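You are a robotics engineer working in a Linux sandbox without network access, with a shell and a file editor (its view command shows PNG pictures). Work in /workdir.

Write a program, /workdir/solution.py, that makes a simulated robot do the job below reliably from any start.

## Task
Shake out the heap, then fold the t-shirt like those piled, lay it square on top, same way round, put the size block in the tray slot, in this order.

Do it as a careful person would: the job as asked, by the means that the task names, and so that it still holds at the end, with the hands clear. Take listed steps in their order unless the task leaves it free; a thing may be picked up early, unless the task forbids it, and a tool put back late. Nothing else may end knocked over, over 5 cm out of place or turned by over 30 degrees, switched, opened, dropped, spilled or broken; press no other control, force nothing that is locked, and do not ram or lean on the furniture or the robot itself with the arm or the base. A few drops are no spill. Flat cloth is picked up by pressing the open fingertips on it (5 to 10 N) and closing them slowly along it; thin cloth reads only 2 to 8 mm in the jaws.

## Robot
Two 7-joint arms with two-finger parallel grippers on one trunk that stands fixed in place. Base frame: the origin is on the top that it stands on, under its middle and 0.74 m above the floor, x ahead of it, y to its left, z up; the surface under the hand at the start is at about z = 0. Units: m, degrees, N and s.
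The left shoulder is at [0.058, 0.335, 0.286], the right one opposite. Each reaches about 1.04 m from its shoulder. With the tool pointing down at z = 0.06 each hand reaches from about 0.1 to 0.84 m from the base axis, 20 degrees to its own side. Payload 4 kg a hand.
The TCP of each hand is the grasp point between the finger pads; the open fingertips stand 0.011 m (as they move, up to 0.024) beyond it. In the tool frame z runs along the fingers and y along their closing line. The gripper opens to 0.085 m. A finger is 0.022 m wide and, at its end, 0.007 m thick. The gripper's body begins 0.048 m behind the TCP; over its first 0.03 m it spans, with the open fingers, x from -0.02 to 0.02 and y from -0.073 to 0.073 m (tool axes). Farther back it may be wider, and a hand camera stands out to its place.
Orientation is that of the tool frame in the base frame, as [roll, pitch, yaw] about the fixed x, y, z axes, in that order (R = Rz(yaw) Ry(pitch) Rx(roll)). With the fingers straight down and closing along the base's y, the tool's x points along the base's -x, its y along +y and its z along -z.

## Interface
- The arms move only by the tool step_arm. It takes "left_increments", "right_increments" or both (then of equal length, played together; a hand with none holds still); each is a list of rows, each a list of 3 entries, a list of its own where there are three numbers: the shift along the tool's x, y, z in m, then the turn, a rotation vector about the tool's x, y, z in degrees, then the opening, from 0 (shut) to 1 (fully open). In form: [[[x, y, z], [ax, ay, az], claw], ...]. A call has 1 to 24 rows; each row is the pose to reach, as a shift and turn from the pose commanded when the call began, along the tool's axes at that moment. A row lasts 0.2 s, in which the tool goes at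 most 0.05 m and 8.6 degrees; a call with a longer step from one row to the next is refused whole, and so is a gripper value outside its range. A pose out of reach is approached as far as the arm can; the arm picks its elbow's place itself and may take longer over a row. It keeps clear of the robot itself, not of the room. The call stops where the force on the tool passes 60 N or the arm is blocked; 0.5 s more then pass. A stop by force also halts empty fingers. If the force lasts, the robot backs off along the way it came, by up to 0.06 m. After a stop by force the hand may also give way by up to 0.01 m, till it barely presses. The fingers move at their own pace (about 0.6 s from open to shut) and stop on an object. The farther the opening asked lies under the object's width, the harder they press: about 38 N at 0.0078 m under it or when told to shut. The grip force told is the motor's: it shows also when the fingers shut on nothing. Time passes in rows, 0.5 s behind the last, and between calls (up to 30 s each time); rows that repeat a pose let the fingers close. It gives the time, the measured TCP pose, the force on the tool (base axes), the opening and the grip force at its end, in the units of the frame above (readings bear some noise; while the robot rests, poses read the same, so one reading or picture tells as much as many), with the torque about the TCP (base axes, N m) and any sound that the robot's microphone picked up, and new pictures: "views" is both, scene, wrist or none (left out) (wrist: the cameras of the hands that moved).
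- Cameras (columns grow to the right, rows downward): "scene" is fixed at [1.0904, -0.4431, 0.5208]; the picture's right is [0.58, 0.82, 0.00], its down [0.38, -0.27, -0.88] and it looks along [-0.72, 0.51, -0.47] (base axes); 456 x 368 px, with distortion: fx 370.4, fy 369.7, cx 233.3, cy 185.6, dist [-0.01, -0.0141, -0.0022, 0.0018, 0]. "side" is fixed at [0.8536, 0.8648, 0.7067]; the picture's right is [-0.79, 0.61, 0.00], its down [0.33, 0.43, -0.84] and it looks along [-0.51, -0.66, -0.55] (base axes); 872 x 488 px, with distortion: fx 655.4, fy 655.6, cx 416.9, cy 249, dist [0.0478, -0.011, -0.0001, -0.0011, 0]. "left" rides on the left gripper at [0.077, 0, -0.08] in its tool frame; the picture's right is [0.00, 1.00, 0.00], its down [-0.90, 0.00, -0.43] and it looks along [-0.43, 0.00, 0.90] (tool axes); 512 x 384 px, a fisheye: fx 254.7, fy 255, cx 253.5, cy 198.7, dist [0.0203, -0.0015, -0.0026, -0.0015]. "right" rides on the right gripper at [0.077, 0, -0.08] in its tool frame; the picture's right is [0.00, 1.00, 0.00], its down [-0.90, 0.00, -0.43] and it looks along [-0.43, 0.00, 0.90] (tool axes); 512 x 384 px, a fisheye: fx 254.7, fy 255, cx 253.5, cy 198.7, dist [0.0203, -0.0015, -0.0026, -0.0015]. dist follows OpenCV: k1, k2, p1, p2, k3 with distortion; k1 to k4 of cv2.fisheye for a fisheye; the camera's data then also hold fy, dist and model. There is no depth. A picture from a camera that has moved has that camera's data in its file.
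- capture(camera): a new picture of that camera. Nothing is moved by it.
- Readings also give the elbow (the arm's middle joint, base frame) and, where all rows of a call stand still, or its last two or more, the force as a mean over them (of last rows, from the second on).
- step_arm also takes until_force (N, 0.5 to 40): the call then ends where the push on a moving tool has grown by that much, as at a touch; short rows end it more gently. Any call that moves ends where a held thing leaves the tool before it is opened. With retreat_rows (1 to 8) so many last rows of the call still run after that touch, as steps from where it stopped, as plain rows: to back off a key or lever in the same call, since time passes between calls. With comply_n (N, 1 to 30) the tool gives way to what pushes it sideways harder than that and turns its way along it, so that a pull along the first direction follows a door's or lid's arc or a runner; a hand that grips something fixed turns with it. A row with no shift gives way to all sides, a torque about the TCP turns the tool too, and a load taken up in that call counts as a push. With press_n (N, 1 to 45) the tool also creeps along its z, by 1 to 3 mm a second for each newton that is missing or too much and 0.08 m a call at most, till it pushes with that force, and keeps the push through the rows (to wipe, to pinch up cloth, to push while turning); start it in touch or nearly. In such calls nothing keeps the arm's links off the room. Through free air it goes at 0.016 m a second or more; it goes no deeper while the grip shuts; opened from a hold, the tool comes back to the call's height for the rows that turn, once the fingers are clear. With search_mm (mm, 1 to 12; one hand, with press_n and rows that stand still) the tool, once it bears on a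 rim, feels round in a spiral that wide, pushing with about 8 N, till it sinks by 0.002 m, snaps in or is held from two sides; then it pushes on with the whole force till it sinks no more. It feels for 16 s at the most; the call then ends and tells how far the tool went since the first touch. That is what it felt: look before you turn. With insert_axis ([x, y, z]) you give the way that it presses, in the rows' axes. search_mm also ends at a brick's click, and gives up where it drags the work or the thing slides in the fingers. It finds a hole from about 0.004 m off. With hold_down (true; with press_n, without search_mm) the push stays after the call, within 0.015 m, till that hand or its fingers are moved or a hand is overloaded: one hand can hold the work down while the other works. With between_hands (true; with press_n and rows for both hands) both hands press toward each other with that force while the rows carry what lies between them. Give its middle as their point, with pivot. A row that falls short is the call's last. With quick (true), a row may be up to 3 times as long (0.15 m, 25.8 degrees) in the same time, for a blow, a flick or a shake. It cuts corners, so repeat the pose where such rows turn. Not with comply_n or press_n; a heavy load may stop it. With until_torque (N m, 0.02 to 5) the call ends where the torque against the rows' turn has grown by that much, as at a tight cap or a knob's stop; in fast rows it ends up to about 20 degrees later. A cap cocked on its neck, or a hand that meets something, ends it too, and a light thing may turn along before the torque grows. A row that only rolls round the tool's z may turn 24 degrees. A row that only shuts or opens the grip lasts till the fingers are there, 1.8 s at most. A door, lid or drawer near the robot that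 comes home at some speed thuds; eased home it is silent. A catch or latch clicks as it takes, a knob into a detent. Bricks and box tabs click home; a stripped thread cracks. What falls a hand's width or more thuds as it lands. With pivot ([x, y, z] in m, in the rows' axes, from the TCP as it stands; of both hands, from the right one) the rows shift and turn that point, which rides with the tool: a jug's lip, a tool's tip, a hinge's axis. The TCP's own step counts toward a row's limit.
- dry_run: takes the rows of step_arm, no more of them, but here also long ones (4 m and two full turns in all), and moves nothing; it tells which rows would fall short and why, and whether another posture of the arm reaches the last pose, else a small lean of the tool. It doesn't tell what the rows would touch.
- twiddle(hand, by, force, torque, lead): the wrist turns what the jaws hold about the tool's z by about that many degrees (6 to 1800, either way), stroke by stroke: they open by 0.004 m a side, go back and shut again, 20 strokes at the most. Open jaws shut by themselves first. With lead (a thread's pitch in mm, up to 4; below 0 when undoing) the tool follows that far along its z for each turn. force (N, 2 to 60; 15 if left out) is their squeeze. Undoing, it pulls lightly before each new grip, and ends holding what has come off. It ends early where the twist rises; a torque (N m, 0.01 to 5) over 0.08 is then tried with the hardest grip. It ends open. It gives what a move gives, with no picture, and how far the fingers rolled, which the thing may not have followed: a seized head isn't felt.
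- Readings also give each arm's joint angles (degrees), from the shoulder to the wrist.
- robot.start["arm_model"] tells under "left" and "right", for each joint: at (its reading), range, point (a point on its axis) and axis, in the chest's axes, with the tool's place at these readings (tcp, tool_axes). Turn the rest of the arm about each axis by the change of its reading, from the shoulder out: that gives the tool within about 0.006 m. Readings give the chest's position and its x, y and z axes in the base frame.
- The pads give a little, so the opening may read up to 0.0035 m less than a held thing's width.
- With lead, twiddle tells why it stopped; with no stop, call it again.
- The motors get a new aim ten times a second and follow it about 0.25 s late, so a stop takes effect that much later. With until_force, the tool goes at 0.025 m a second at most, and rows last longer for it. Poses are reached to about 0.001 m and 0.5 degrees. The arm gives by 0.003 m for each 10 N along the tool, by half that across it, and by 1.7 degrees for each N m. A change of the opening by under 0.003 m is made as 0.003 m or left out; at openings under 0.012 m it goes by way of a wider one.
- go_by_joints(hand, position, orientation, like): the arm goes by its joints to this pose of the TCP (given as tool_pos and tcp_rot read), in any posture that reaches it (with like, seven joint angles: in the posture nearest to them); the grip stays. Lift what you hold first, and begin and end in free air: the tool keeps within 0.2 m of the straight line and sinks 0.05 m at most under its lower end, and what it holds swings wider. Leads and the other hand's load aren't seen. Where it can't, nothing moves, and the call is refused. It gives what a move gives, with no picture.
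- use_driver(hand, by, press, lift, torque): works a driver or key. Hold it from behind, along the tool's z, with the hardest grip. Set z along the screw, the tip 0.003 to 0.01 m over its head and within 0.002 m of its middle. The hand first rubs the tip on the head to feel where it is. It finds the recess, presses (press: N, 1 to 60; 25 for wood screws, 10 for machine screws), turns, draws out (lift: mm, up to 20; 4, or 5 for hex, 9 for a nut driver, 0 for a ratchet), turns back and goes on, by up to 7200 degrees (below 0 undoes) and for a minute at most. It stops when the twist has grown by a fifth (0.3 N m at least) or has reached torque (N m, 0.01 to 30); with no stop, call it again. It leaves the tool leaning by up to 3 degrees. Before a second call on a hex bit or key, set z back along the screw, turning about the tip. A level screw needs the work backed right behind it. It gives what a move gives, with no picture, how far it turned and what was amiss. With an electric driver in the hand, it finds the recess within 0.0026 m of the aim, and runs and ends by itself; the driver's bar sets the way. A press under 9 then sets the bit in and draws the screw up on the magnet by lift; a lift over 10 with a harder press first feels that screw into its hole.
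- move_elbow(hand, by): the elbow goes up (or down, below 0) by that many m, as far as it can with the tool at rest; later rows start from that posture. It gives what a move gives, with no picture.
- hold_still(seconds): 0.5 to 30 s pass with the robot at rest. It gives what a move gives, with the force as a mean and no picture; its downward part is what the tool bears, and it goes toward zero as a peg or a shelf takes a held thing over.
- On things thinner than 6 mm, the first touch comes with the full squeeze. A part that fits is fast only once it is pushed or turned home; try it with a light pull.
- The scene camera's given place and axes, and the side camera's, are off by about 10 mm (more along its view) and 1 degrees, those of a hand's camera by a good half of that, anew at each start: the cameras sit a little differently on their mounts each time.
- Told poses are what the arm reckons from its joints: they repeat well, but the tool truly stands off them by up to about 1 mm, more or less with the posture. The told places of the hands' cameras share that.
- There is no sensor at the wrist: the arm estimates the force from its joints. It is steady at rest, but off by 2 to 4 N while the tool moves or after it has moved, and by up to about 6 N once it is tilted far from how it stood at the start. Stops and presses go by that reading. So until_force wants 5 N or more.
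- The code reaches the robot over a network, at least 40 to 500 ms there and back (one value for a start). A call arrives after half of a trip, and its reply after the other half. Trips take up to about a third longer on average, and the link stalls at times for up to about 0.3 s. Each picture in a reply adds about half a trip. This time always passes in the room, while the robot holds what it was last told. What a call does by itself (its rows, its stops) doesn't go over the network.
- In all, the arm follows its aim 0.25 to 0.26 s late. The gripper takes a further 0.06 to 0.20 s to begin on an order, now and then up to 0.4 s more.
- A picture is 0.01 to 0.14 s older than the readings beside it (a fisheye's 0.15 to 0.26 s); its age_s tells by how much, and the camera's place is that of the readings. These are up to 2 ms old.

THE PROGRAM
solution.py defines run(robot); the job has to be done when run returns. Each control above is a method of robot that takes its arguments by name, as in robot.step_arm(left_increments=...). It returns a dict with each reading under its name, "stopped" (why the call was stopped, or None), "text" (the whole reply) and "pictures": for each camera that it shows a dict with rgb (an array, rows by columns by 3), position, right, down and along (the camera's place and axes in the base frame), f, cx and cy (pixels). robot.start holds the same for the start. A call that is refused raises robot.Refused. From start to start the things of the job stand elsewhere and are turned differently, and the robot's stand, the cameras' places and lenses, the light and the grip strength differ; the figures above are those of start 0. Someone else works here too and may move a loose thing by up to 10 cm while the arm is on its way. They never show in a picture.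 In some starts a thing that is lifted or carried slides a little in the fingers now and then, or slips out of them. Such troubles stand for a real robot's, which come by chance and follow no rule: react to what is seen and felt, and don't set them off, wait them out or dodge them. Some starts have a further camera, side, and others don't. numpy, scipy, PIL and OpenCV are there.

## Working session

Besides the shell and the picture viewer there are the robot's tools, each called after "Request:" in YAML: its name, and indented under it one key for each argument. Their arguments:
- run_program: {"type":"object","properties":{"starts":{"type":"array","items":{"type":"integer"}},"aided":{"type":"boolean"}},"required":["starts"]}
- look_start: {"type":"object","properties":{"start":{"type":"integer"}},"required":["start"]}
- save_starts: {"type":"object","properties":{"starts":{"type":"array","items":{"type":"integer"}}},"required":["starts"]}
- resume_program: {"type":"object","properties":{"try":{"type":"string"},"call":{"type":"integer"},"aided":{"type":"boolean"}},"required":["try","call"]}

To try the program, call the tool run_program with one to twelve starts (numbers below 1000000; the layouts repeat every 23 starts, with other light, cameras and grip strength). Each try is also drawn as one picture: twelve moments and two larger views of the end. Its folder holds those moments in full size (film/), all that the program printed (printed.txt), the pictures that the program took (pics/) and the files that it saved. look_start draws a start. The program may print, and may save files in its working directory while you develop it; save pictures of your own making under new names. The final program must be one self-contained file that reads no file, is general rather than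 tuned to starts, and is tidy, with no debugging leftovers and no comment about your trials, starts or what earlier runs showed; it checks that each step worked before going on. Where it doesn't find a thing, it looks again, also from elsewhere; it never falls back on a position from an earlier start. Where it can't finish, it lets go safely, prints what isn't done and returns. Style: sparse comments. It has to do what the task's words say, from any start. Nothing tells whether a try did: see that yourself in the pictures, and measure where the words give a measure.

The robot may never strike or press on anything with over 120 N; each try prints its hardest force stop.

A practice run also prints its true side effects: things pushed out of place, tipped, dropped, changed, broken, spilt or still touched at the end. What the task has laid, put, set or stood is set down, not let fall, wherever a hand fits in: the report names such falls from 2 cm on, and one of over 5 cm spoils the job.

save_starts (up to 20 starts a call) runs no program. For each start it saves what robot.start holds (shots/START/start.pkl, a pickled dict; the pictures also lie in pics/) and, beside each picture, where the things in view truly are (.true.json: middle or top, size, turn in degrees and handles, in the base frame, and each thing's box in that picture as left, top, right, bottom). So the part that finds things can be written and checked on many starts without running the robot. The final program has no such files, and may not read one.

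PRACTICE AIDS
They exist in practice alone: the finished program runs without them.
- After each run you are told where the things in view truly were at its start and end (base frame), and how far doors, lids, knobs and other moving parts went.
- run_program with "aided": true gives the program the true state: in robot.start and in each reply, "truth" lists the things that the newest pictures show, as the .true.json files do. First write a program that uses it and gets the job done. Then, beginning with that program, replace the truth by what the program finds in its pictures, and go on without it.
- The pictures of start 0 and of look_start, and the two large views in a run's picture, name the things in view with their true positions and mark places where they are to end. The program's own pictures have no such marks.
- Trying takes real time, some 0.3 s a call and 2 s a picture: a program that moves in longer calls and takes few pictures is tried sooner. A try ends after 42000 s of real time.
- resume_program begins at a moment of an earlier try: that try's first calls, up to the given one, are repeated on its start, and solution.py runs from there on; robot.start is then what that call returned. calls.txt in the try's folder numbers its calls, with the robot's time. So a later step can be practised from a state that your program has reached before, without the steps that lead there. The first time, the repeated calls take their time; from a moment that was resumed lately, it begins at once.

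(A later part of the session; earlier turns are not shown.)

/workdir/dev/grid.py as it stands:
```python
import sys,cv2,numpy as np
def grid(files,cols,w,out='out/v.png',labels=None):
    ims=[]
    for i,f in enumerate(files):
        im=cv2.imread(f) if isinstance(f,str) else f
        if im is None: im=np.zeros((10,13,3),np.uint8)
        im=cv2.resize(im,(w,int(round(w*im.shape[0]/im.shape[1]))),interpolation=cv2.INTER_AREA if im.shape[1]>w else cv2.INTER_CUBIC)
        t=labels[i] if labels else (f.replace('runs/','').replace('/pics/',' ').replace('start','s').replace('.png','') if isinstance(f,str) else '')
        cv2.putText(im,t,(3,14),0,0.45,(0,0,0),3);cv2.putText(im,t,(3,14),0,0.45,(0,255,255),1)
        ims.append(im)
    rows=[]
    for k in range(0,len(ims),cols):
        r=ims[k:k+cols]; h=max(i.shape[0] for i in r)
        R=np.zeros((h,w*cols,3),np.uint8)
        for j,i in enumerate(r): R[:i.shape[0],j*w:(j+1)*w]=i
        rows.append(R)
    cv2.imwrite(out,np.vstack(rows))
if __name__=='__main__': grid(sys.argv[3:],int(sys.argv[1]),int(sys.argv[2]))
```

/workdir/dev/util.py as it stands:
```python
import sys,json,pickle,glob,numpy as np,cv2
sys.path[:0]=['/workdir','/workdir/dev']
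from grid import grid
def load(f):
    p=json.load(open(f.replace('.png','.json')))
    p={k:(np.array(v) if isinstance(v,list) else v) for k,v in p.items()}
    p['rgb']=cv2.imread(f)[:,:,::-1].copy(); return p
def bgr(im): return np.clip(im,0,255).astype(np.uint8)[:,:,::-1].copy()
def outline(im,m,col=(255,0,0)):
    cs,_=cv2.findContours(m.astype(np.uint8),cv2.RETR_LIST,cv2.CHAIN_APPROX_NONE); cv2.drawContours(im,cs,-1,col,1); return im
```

View /workdir/out/v.png

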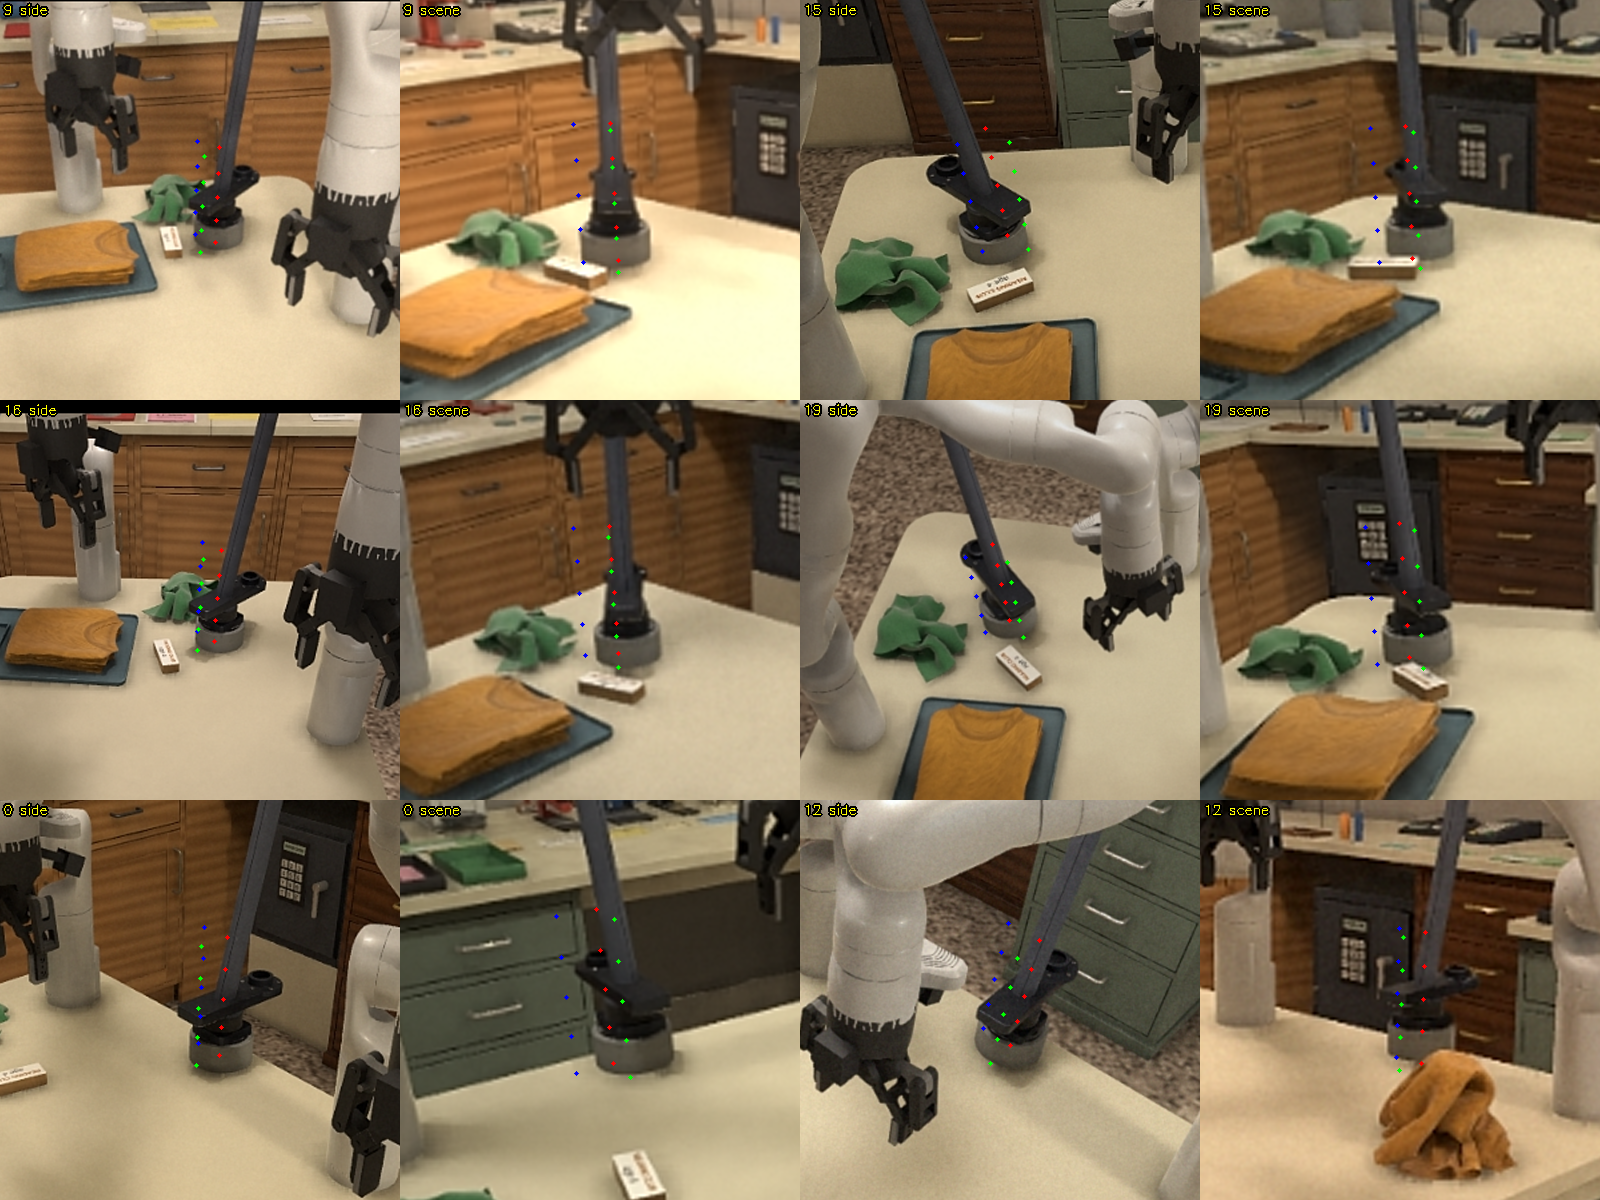

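```bash
mkdir -p /workdir/src; cd /workdir; cat > src/a_base.py <<'E'
"""Shake out a t-shirt, fold it, lay it on its pile and put the size block in the tray's slot."""
from collections import namedtuple

import cv2
import numpy as np
from scipy import ndimage
from scipy.optimize import least_squares
from scipy.spatial.transform import Rotation

HANDS = ("left", "right")
OTHER = {"left": "right", "right": "left"}
SIDE = {"left": 1, "right": -1}
SHOULDER = {"left": np.array([0.06, 0.33]), "right": np.array([0.06, -0.33])}
SHOULDER_Z, UPPER_ARM, FOREARM, HAND = 0.286, 0.4208, 0.3143, 0.3335
TIP = 0.024  # shut fingertips beyond the TCP
MAST = np.array([0.0, 0.0])

TRAY_HALF, TRAY_Z = np.array([0.1625, 0.125]), 0.014
SLOT_OFFSET, SLOT_Z = 0.134, 0.004
PILE_Z = 0.046
BLOCK = np.array([0.09, 0.034, 0.022])

# Half the shirt's outline, from the back of the neck: (towards the collar, to the side).
HALF_OUTLINE = np.array([
    (0.0, 0.0), (0.003, 0.03), (0.014, 0.051), (0.002, 0.065), (-0.029, 0.141), (-0.056, 0.2),
    (-0.096, 0.255), (-0.175, 0.197), (-0.165, 0.157), (-0.42, 0.155), (-0.42, 0.0)])
LENGTH, HALF_WIDTH = 0.42, 0.155


class Trouble(Exception):
    """A step did not work."""


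# ---------------------------------------------------------------- plane geometry

def norm(v):
    return np.linalg.norm(v, axis=-1)


def unit(v):
    return np.asarray(v, float) / (norm(v) + 1e-12)


def heading(v):
    return np.degrees(np.arctan2(v[1], v[0]))


def ray(angle):
    return np.array([np.cos(np.radians(angle)), np.sin(np.radians(angle))])


def nearest(angle, to, period=360.0):
    return angle + period * np.round((to - angle) / period)


class Frame(namedtuple("Frame", "origin angle")):
    """A place and a direction on the table."""

    def world(self, points):
        return self.origin + np.asarray(points, float) @ np.array([ray(self.angle), ray(self.angle + 90)])

    def local(self, points):
        return (points - self.origin) @ np.array([ray(self.angle), ray(self.angle + 90)]).T

    def moved(self, along=0.0, across=0.0, turn=0.0):
        return Frame(self.world((along, across)), self.angle + turn)


def box_around(points):
    """The smallest rectangle: its frame, along the long side, and its size."""
    centre, size, angle = cv2.minAreaRect(np.float32(points * 1000))
    if size[0] < size[1]:
        size, angle = size[::-1], angle + 90
    return Frame(np.array(centre) / 1000, angle), np.array(size) / 1000


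def box_distance(local, half, radius=0.0):
    d = np.abs(local) - half + radius
    return norm(np.maximum(d, 0)) + np.minimum(d.max(-1), 0) - radius


def resample(line, step):
    s = np.r_[0, np.cumsum(norm(np.diff(line, axis=0)))]
    t = np.linspace(0, s[-1], int(s[-1] / step) + 2)
    return np.stack([np.interp(t, s, c) for c in line.T], -1)


class Grid:
    """A square map around a place on the table."""

    def __init__(self, centre, half, step):
        self.corner, self.step = np.asarray(centre) - half, step
        t = np.arange(0, 2 * half, step)
        self.xy = self.corner + np.stack(np.meshgrid(t, t, indexing="ij"), -1)

    def sample(self, image, points, outside=0.0):
        index = np.moveaxis((points - self.corner) / self.step, -1, 0)
        return ndimage.map_coordinates(image, index, order=1, cval=outside)

    def depth(self, mask):
        """Signed distance to the mask's edge, positive inside."""
        return (ndimage.distance_transform_edt(mask) - ndimage.distance_transform_edt(~mask)
                - np.where(mask, 0.5, -0.5)) * self.step

    def opened(self, mask, radius):
        return cv2.morphologyEx(np.uint8(mask), cv2.MORPH_OPEN, self._disc(radius)) > 0

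    def closed(self, mask, radius):
        return cv2.morphologyEx(np.uint8(mask), cv2.MORPH_CLOSE, self._disc(radius)) > 0

    def _disc(self, radius):
        return cv2.getStructuringElement(cv2.MORPH_ELLIPSE, (2 * max(1, round(radius / self.step)) + 1,) * 2)

    def blobs(self, mask, least):
        """Connected parts of at least this area, the largest first."""
        _, labels, stats, _ = cv2.connectedComponentsWithStats(np.uint8(mask), connectivity=4)
        areas = stats[1:, cv2.CC_STAT_AREA] * self.step ** 2
        return [labels == i + 1 for i in np.argsort(-areas) if areas[i] >= least]

    def hull(self, mask):
        out = np.zeros(mask.shape, np.uint8)
        return cv2.fillConvexPoly(out, cv2.convexHull(cv2.findNonZero(np.uint8(mask))), 1) > 0

E
cat > src/b_view.py <<'E'

# ---------------------------------------------------------------- pictures

class View:
    """A hand camera's picture, with its colours taken relative to the table's."""

    def __init__(self, picture, mount=np.zeros(6)):
        self.picture, self.mount = picture, mount
        rgb = cv2.GaussianBlur(picture["rgb"].astype(np.float32), (0, 0), 0.7) + 3
        level = np.log(rgb[..., 1])
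        rough = cv2.blur(np.abs(level - cv2.GaussianBlur(level, (0, 0), 3)), (7, 7))
        red, green, blue = np.moveaxis(rgb, -1, 0)
        plain = (rough < 0.02) & (green > 70) & (green > 0.8 * red) & (blue > 0.55 * red) & (blue < 0.93 * green)
        self.rgb = rgb / (np.median(rgb[plain], axis=0) if plain.sum() > 500 else np.float32([200, 185, 145]))
        self.rough = rough

    def pose(self, mount=None):
        mount = self.mount if mount is None else mount
        axes = np.array([self.picture[k] for k in ("right", "down", "along")]).T
        return self.picture["position"] + axes @ mount[:3], axes @ Rotation.from_rotvec(mount[3:]).as_matrix()

    def _bend(self, t):
        k = self.picture["dist"]
        return 1 + k[0] * t ** 2 + k[1] * t ** 4 + k[2] * t ** 6 + k[3] * t ** 8

    def pixels(self, xy, z):
        p = self.picture
        position, axes = self.pose()
        v = (np.concatenate([xy, np.full(xy.shape[:-1] + (1,), z)], -1) - position) @ axes
        r = norm(v[..., :2]) + 1e-9
        t = np.arctan2(r, v[..., 2])
        uv = v[..., :2] * (t * self._bend(t) / r)[..., None] * (p["f"], p["fy"]) + (p["cx"], p["cy"])
        rows, columns = self.rgb.shape[:2]
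        return uv, (t < 1.05) & (uv > 2).all(-1) & (uv < (columns - 3, rows - 3)).all(-1)

    def places(self, uv, z, mount=None):
        p = self.picture
        d = (uv - (p["cx"], p["cy"])) / (p["f"], p["fy"])
        t = r = norm(d) + 1e-9
        for _ in range(4):
            t = r / self._bend(t)
        position, axes = self.pose(mount)
        rays = np.c_[d * (np.sin(t) / r)[:, None], np.cos(t)] @ axes.T
        return position[:2] + rays[:, :2] * ((z - position[2]) / rays[:, 2:])

    def plan(self, grid, z, image=None):
        """The picture as seen from above at height z; zero where it shows nothing."""
        uv, seen = self.pixels(grid.xy, z)
        out = cv2.remap(np.float32(self.rgb if image is None else image), np.float32(uv), None, cv2.INTER_LINEAR)
        out[~seen] = 0
        return out

    def colour(self, kind):
        red, green, blue = np.moveaxis(self.rgb, -1, 0)
        if kind == "cloth":
            return (blue < 0.6 * red) & (green < 0.85 * red) & (red > 0.2)
        if kind == "tray":
            return (blue > 1.35 * red) & (blue > 1.05 * green) & (green > 1.1 * red) & (blue > 0.13) & (red < 0.75)
        if kind == "label":
            around = cv2.medianBlur(np.uint8(np.clip(100 * blue, 0, 255)), 61) / 100
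            return (blue > 1.08 * red) & (blue > 1.08 * around) & (red > 0.6)
        return (np.abs(np.log(blue / red)) < 0.12) & (np.abs(np.log(green / red)) < 0.07) & (green > 0.5) & (self.rough < 0.035)

    def mask(self, kind, grid, z):
        return self.plan(grid, z, self.colour(kind)) > 0.5

E
cat > dev/p1.py <<'E'
from util import *
exec(open('src/a_base.py').read()+open('src/b_view.py').read())
ims=[];lab=[]
for k in (0,9,12,1,15,17,22,7,2,6,8,13):
    sh=pickle.load(open(f'runs/005_start{k}/shots.pkl','rb'))
    for s in [s for s in sh if s['tag']=='survey'][k%2*1:][:1]+[s for s in sh if s['tag']=='survey'][3:4]:
        v=View(s['pic']); im=bgr(v.rgb*120)
        for kind,col in (('table',(255,255,255)),('cloth',(0,0,255)),('tray',(255,0,0)),('label',(0,255,0))):
            im[v.colour(kind)]=col
        ims.append(im); lab.append(str(k))
grid(ims,6,300,labels=lab)
E
python dev/p1.py
```

```text
(no output)
```

View /workdir/out/v.png

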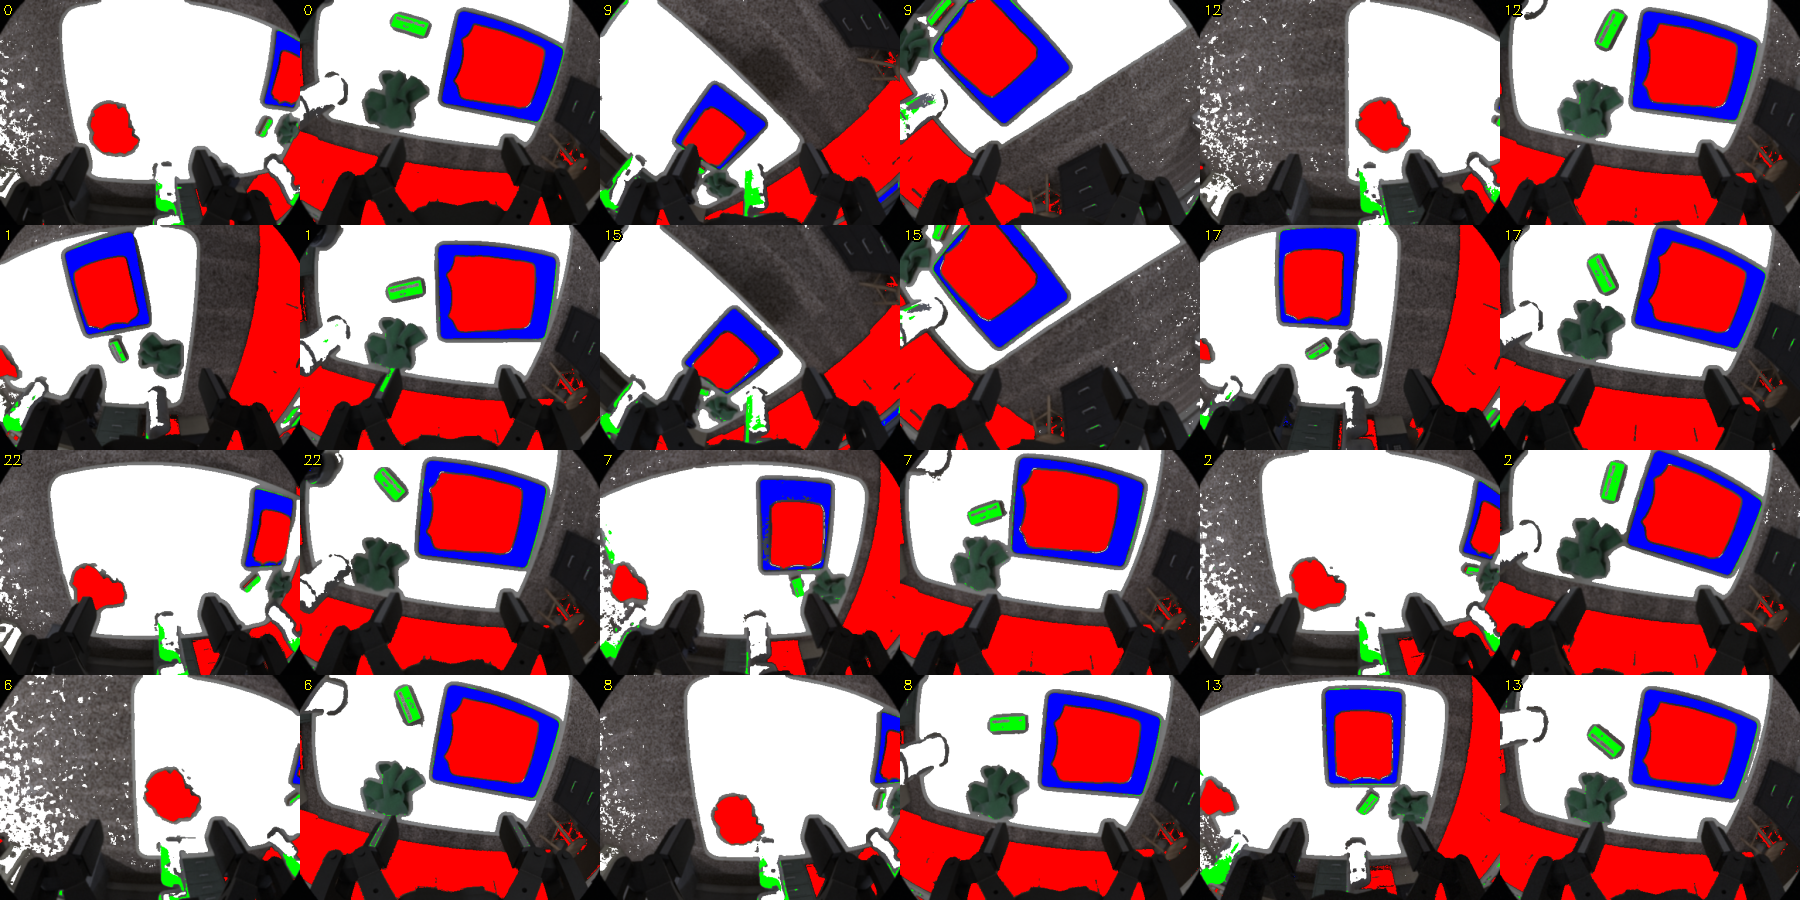

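```bash
cd /workdir; sed -i 's/return (blue > 1.35 \* red) & (blue > 1.05 \* green) & (green > 1.1 \* red) & (blue > 0.13) & (red < 0.75)/return (blue > 1.3 * red) \& (blue > green) \& (green > 1.05 * red) \& (blue > 0.13) \& (red < 0.8)/' src/b_view.py
cat > src/c_find.py <<'E'

# ---------------------------------------------------------------- finding things

ROOM = Grid((0.45, 0.1), 1.0, 0.005)


def map_table(views):
    """The table's top and the bare part of it, as masks of ROOM."""
    bare = np.zeros(ROOM.xy.shape[:2], bool)
    for view in views:
        for blob in ROOM.blobs(ROOM.opened(view.mask("table", ROOM, 0.0), 0.01), 0.03):
            bare |= blob
    wide = ROOM.blobs(ROOM.opened(bare, 0.07), 0.2)
    if not wide:
        raise Trouble("the table is not in view")
    bare = ROOM.blobs(bare, 0.2)[0]
    top = ROOM.hull(wide[0] | (ROOM.opened(bare, 0.015) & (ROOM.xy[..., 0] > 0.12)))
    return top, bare & top


def rough_tray(views, top):
    blue = np.any([view.mask("tray", ROOM, TRAY_Z) for view in views], axis=0) & (ROOM.depth(top) > -0.04)
    for blob in ROOM.blobs(ROOM.closed(ROOM.opened(blue, 0.005), 0.02), 0.008):
        frame, size = box_around(ROOM.xy[blob])
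        if np.abs(size - 2 * TRAY_HALF).max() < 0.06:
            return frame
    return None


def rim_pixels(view, tray, search):
    """Pixels on the tray's outline, looked for this far to each side of where it should be."""
    steps = np.linspace(-search, search, 41)
    found = []
    for side in range(4):
        out, half = TRAY_HALF[side % 2], TRAY_HALF[1 - side % 2] - 0.025
        across = np.stack(np.meshgrid(out + steps, np.linspace(-half, half, 25)), -1)
        uv, seen = view.pixels(tray.moved(turn=90 * side).world(across), TRAY_Z)
        red, blue = (cv2.remap(np.float32(image), np.float32(uv), None, cv2.INTER_LINEAR)
                     for image in (view.rgb[..., 0], view.colour("tray")))
        table = cv2.remap(np.float32(view.rgb[..., 2] > 0.45), np.float32(uv), None, cv2.INTER_LINEAR)
        rise = ndimage.gaussian_filter1d(red, 1.5, order=1)
        for i, k in enumerate(rise.argmax(1)):
            if seen[i].all() and 3 < k < 37 and blue[i, :k].max() > 0.9 and blue[i, k + 3:].max() < 0.5 and table[i, k + 3] > 0.9:
                weights = np.maximum(rise[i] - 0.6 * rise[i, k], 0)
                found.append(weights @ uv[i] / weights.sum())
    return np.reshape(found, (-1, 2))


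def fit_tray(views, tray, calibrate=False):
    """The tray's place from its outline; from several views also how the camera sits on its mount."""
    mount = views[0].mount
    slack = np.r_[[0.004] * 3, [0.008] * 3] if calibrate else np.full(6, 1e-5)
    for search in (0.022, 0.012, 0.008):
        rims = [(view, rim_pixels(view, tray, search)) for view in views]
        if sum(len(uv) for _, uv in rims) < 30:
            return None

        def misses(x):
            frame, trial = tray.moved(x[0], x[1], 100 * x[2]), mount + x[5:] * slack
            gaps = [np.minimum(*(box_distance(frame.local(view.places(uv, z, trial)), TRAY_HALF + x[3:5])
                                 for z in (0.002, TRAY_Z))) for view, uv in rims]
            return np.r_[np.concatenate(gaps) / 0.001, x[3:5] / 0.001, x[5:] * 1.5]

        x = least_squares(misses, np.zeros(11), loss="soft_l1", x_scale=[0.003] * 5 + [1] * 6).x
        tray = tray.moved(x[0], x[1], 100 * x[2])
        for view in views:
            view.mount = mount + x[5:] * slack
    return tray if np.median(np.abs(misses(x))) < 1.5 else None


def collar_strength(view, neck, z):
    """How much darker than its surroundings the seam of a front neckline is, below this neck."""
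    grid = Grid(neck.origin, 0.14, 0.001)
    level = np.log(view.plan(grid, z)[..., 0] + 0.02)
    line = cv2.GaussianBlur(level, (0, 0), 4) - cv2.GaussianBlur(level, (0, 0), 1.5)
    t = np.radians(np.linspace(-55, 55, 40))
    return max(np.percentile(grid.sample(line, neck.world(np.c_[bottom + 0.06 * (1 - np.cos(t)), side + 0.06 * np.sin(t)])), 30)
               for bottom in np.arange(-0.075, -0.038, 0.001) for side in np.arange(-0.012, 0.013, 0.002))


def stack_outline(view, tray, z):
    """The points of the cloth that lies on the tray."""
    grid = Grid(tray.origin, 0.3, 0.0015)
    on_tray = box_distance(tray.local(grid.xy), TRAY_HALF) < 0
    for blob in grid.blobs(grid.opened(view.mask("cloth", grid, z), 0.003), 0.02):
        if (blob & on_tray).sum() * grid.step ** 2 > 0.02:
            return grid.xy[blob]
    return None


def find_pile(view, tray):
    """The pile's middle, pointing to its collar, and its size."""
    points = stack_outline(view, tray, PILE_Z - 0.004)
    if points is None:
        return None
    pile, size = box_around(points)
    ends = [pile, pile.moved(turn=180)]
    return max(ends, key=lambda end: collar_strength(view, end.moved(size[0] / 2 - 0.012), PILE_Z)), size


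def find_block(view, top, around, reach=0.3, z=BLOCK[2]):
    grid = Grid(around, reach, max(0.001, reach / 300))
    on_table = ROOM.sample(np.float32(top), grid.xy) > 0.5
    for foot in SHOULDER.values():
        on_table &= norm(grid.xy - foot) > 0.08
    label = grid.opened(grid.closed(view.mask("label", grid, z) & on_table, 0.006), 0.003)
    dark = view.plan(grid, z)[..., 2] < 0.2
    for blob in grid.blobs(label, 0.0018):
        frame, size = box_around(grid.xy[blob])
        hidden = dark[grid.depth(blob) > -0.012].mean() > 0.25
        if np.abs(size - BLOCK[:2]).max() < 0.009 and blob.sum() * grid.step ** 2 > 0.75 * size.prod() and not hidden:
            return frame
    return None


def find_cloth(view, top, tray, around, z=0.006):
    """The map and the mask of the shirt where it lies on the table."""
    grid = Grid(around, 0.5, 0.002)
    allowed = ROOM.sample(ROOM.depth(top), grid.xy, -1) > -0.03
    allowed &= (box_distance(tray.local(grid.xy), TRAY_HALF) > 0) & (grid.xy[..., 0] > 0.02)
    pile = view.mask("cloth", grid, z) & allowed
    blobs = grid.blobs(grid.opened(pile, 0.003), 0.008)
    return (grid, ndimage.binary_fill_holes(blobs[0])) if blobs else None

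E
cat > dev/p2.py <<'E'
from util import *
import time
exec(''.join(open(f'src/{n}.py').read() for n in('a_base','b_view','c_find')))
def truth(k):
    T={}
    for f in glob.glob(f'/workdir/shots/{k}/pics/*.true.json'):
        for x in json.load(open(f))['things']:
            if not(x['name'].startswith('folded') and x['centre'][2]<0.03): T[x['name']]=x
    return T
np.set_printoptions(precision=4,suppress=True)
ims=[];lab=[]
for k in (0,9,12,1,15,17,22,7,2,6,8,13):
    sh=[s for s in pickle.load(open(f'runs/005_start{k}/shots.pkl','rb')) if s['tag']=='survey']; T=truth(k)
    t0=time.time(); V=[View(s['pic']) for s in sh]; R=V[1::2]
    top,bare=map_table(V[:4]); tr=rough_tray(V[:2],top)
    im=np.uint8(top*100+bare*100); ims.append(cv2.cvtColor(im,cv2.COLOR_GRAY2BGR)); lab.append(str(k))
    slot=np.array(T['tray slot']['top'][:2])
    if ray(tr.angle)@(slot-tr.origin)<0: tr=tr.moved(turn=180)
    raw=[fit_tray([v],tr) for v in R]
    tr=fit_tray(R,tr,True)
    print(k,'slot err raw',[f and np.round(1000*(f.world((SLOT_OFFSET,0))-slot),1) for f in raw],'cal',np.round(1000*(tr.world((SLOT_OFFSET,0))-slot),1),round(nearest(tr.angle+90-T['tray slot']['yaw'],0,180),1),np.round(R[0].mount*1000,1),'%.1fs'%(time.time()-t0))
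    P=T['folded orange club t-shirt']; B=T['size block']
    for v in R:
        p=find_pile(v,tr); b=find_block(v,top,tr.origin,0.5)
        print('     pile',p and (np.round(1000*(p[0].origin-P['centre'][:2])),round(nearest(p[0].angle-90-P['yaw'],0)),p[1], [round(float(collar_strength(v,e.moved(p[1][0]/2-0.012),PILE_Z)),3) for e in(p[0],p[0].moved(turn=180))]),'block',b and (np.round(1000*(b.origin-B['centre'][:2]),1),round(nearest(b.angle-B['yaw'],0,180),1)))
    c=np.array(T['orange club t-shirt']['centre'][:2])
    print('     heap',[(lambda r:r and np.round(1000*(r[0].xy[r[1]].mean(0)-c)))(find_cloth(v,top,tr,(0.45,0.4),0.04)) for v in V[::2]])
grid(ims,6,300,labels=lab)
E
python dev/p2.py
```

```text
0 slot err raw [array([ 3.5, -5. ]), array([-0. ,  3.7]), None] cal [1.4 0.9] -0.0 [ -4.2   6.2 -11.9  -2.6   1.2   0.6] 0.9s
     pile (array([ 4., -1.]), 0, array([0.2175, 0.18  ]), [0.027, 0.003]) block (array([-0.8,  0.7]), np.float64(-0.1))
     pile (array([ 1., -0.]), 0, array([0.2175, 0.1785]), [0.029, 0.001]) block (array([-0.1, -0.3]), np.float64(0.7))
     pile (array([ 2., -0.]), 0, array([0.216 , 0.1785]), [0.034, 0.002]) block (array([-1.1, -0.2]), np.float64(0.2))
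     heap [array([16., 11.]), array([14.,  0.]), array([2., 7.])]
9 slot err raw [array([-0.6,  3.1]), array([-1.2, -1.8]), array([2.3, 2.7])] cal [ 0.3 -1.6] 0.4 [-1.2  3.2 -4.   4.1  9.7  1.3] 0.8s
     pile (array([ 11., -13.]), -2, array([0.2272, 0.1769]), [0.023, -0.001]) block None
     pile (array([ 6., -6.]), 1, array([0.2212, 0.1807]), [0.03, 0.004]) block (array([-3.6, -2.7]), np.float64(0.0))
     pile (array([ 10., -11.]), -2, array([0.2262, 0.1773]), [0.016, -0.0]) block None
     heap [array([-4., -7.]), array([-5., -6.]), array([-45., -53.])]
12 slot err raw [array([ 6.5, 10.2]), array([-6.6,  5.3]), array([8.1, 3.6])] cal [1.4 1.3] -0.3 [ 2.2  3.8 -0.3 -1.9  7.1  6.8] 0.7s
     pile (array([6., 2.]), 0, array([0.219 , 0.1843]), [0.025, 0.001]) block (array([-2. ,  0.7]), np.float64(-0.1))
     pile (array([1., 1.]), 1, array([0.2178, 0.1793]), [0.033, 0.003]) block (array([-0.4,  1.5]), np.float64(0.6))
     pile (array([2., 0.]), 0, array([0.2155, 0.18  ]), [0.034, 0.002]) block (array([-1.9,  3.1]), np.float64(-0.2))
     heap [array([9., 4.]), array([3., 5.]), array([11.,  7.])]
1 slot err raw [array([ 0.1, -6.9]), array([1.5, 2.3]), array([-3.5, -2.3])] cal [0.7 0.9] 0.2 [  0.5   3.   -9.6  -1.5 -11.   -0.5] 1.2s
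     pile (array([ 5., -3.]), 0, array([0.217 , 0.1842]), [0.031, 0.002]) block None
     pile (array([ 1., -1.]), 1, array([0.2154, 0.1806]), [0.031, 0.003]) block (array([-0.4, -1.2]), np.float64(0.4))
     pile (array([ 2., -0.]), 1, array([0.2148, 0.1797]), [0.034, 0.002]) block (array([-1.3, -0.4]), np.float64(0.4))
     heap [array([ 14., -11.]), array([18., -6.]), array([12., -3.])]Traceback (most recent call last):
  File "/workdir/dev/p2.py", line 18, in <module>
    if ray(tr.angle)@(slot-tr.origin)<0: tr=tr.moved(turn=180)
           ^^^^^^^^
AttributeError: 'NoneType' object has no attribute 'angle'
```

View /workdir/out/v.png

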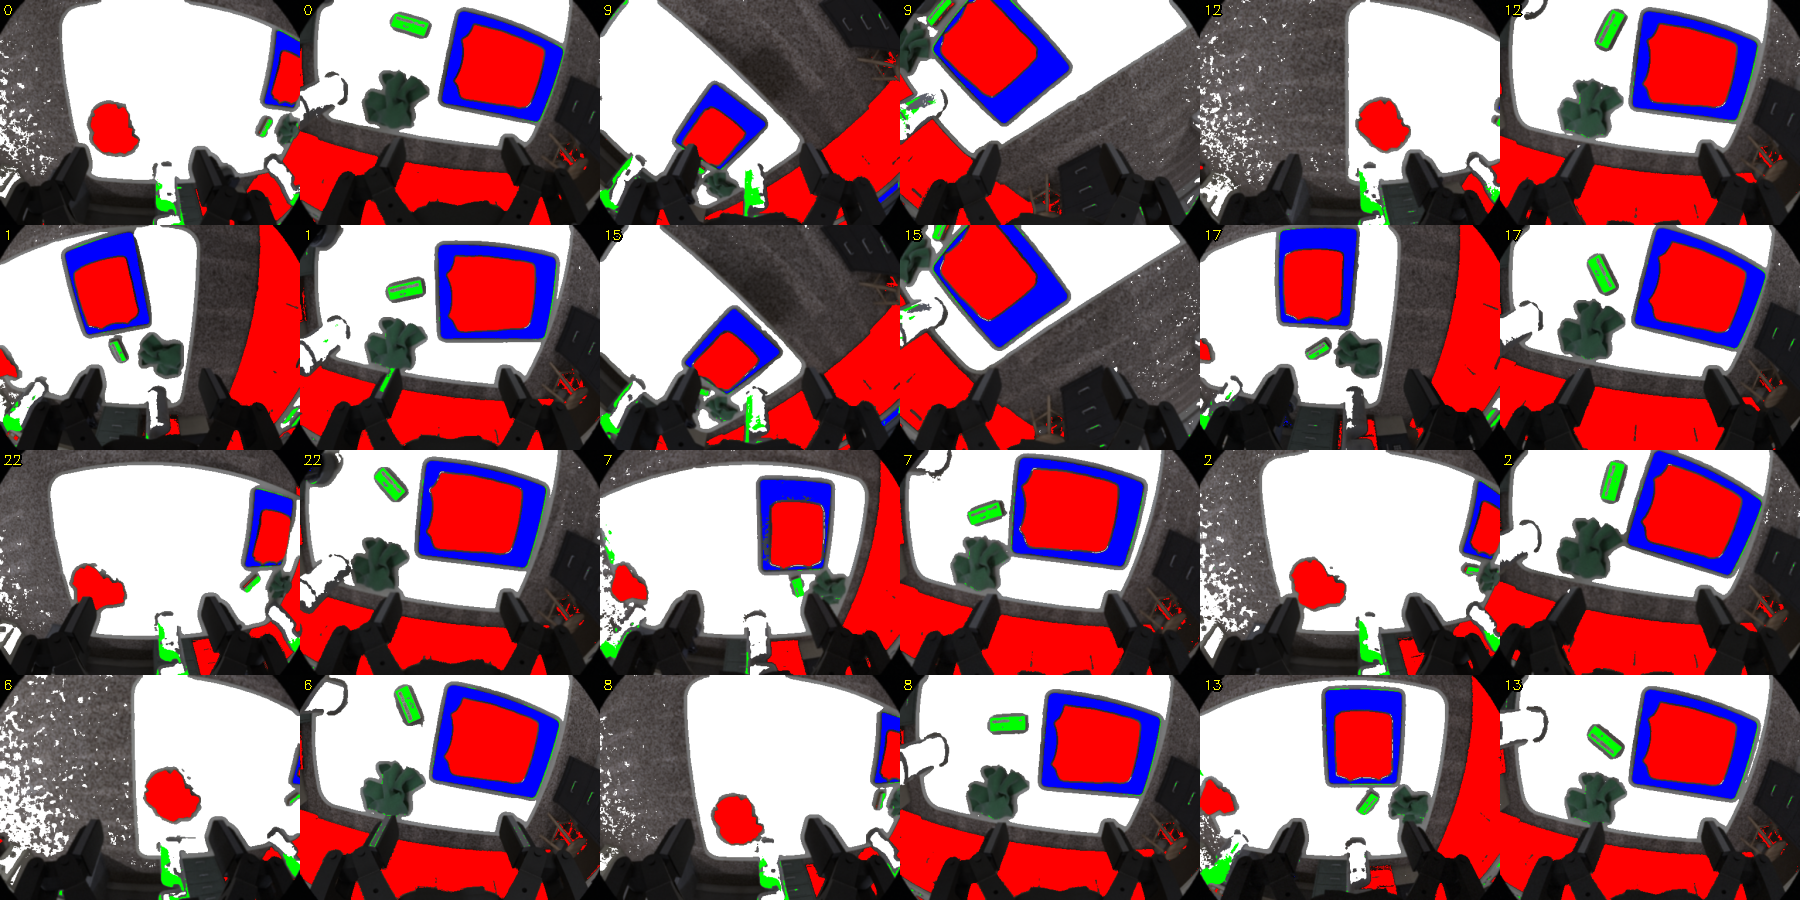

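```bash
cd /workdir; python - <<'E'
s=open('src/c_find.py').read()
a=s.index('def rough_tray'); b=s.index('def rim_pixels')
s=s[:a]+'''def rough_tray(views, top):
    """The tray's frame, and whether all of it shows."""
    blue, cloth = (np.any([view.mask(kind, ROOM, TRAY_Z) for view in views], axis=0) & (ROOM.depth(top) > -0.04)
                   for kind in ("tray", "cloth"))
    blue = ROOM.opened(blue, 0.005)
    for blob in ROOM.blobs(ROOM.closed(blue | cloth, 0.01), 0.02):
        if (blob & blue).sum() * ROOM.step ** 2 > 0.008:
            frame, size = box_around(ROOM.xy[blob & blue])
            return frame, np.abs(size - 2 * TRAY_HALF).max() < 0.03
    return None, False


'''+s[b:]
open('src/c_find.py','w').write(s)
E
sed -i 's/tr=rough_tray(V\[:2\],top)/tr,whole=rough_tray(V[:2],top); print(whole,[rough_tray([v],top)[1] for v in R]); tr=tr if whole else rough_tray(R,top)[0]/' dev/p2.py; python dev/p2.py | grep -v "  pile" | tail -28
```

```text
     heap [array([9., 4.]), array([3., 5.]), array([11.,  7.])]
True [np.True_, np.True_, np.True_]
1 slot err raw [array([ 0.1, -6.9]), array([1.5, 2.3]), array([-3.5, -2.3])] cal [0.7 0.9] 0.2 [  0.5   3.   -9.6  -1.5 -11.   -0.5] 1.1s
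     heap [array([ 14., -11.]), array([18., -6.]), array([12., -3.])]
False [np.False_, np.False_, np.False_]
15 slot err raw [None, None, None] cal [76.  75.7] 0.1 [-0.2  2.7 -3.1 -1.9 -1.8 -0.7] 1.0s
     heap [array([ -2., -15.]), array([-14., -11.]), array([-16., -32.])]
True [np.True_, np.True_, np.True_]
17 slot err raw [array([11.7, -0.6]), array([-0.2,  5.3]), array([ 8.6, -7.3])] cal [ 0.2 -0. ] -0.3 [ -0.9   4.6   6.7  -6.2   7.1 -10.5] 1.1s
     heap [array([ 9., -5.]), array([-0., -8.]), array([ 2., -5.])]
True [np.True_, np.True_, np.True_]
22 slot err raw [array([-2.5, -8.3]), array([ 0.8, -0.2]), array([-3.8, -2.4])] cal [-0.5 -0.2] -0.4 [-0.8  4.4 -9.2  5.4 -6.9  1.4] 1.1s
     heap [array([20., -7.]), array([ 3., -3.]), array([-12., -13.])]
True [np.True_, np.True_, np.True_]
7 slot err raw [array([ 9.7, -4.5]), array([4.6, 8.5]), array([ 2.3, -6.3])] cal [1.2 0.1] 0.2 [-2.1  3.6 -0.8 -7.2 -9.6  5.4] 1.1s
     heap [array([11.,  2.]), array([ 4., -0.]), array([16., 12.])]
True [np.True_, np.True_, np.True_]
2 slot err raw [array([13. ,  8.6]), array([-8.6,  9.2]), array([15.3, -1.5])] cal [1.1 0.9] 0.1 [ 5.9  9.7  5.9 -0.5  6.5 -3.6] 1.1s
     heap [array([5., 1.]), array([-0., -3.]), array([3., 2.])]
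True [np.True_, np.True_, np.True_]
6 slot err raw [array([5.6, 2. ]), array([-3.1,  4.1]), array([ 4. , -2.8])] cal [0.8 0.1] 0.3 [ 0.   5.  -3.9 -3.7  2.3 -1. ] 1.1s
     heap [array([15., -2.]), array([-2., -5.]), array([17., 10.])]
True [np.True_, np.True_, np.True_]
8 slot err raw [array([-6. , -9.7]), array([ 6.1, -3.6]), array([-5.5, -1.6])] cal [0.4 0.6] -0.3 [ -3.5  -2.6 -14.9  -3.2 -12.6  -1.6] 1.6s
     heap [array([7., 5.]), array([ 6., -3.]), array([4., 7.])]
True [np.True_, np.True_, np.True_]
13 slot err raw [array([-3.8, -4.5]), array([ 5.8, -3.9]), array([-6.7, -0.7])] cal [2.2 0.6] 0.6 [ -2.1  -0.9 -10.2   2.9  -7.   -2.5] 1.6s
     heap [array([-2.,  1.]), array([-2.,  7.]), array([10., -4.])]
```

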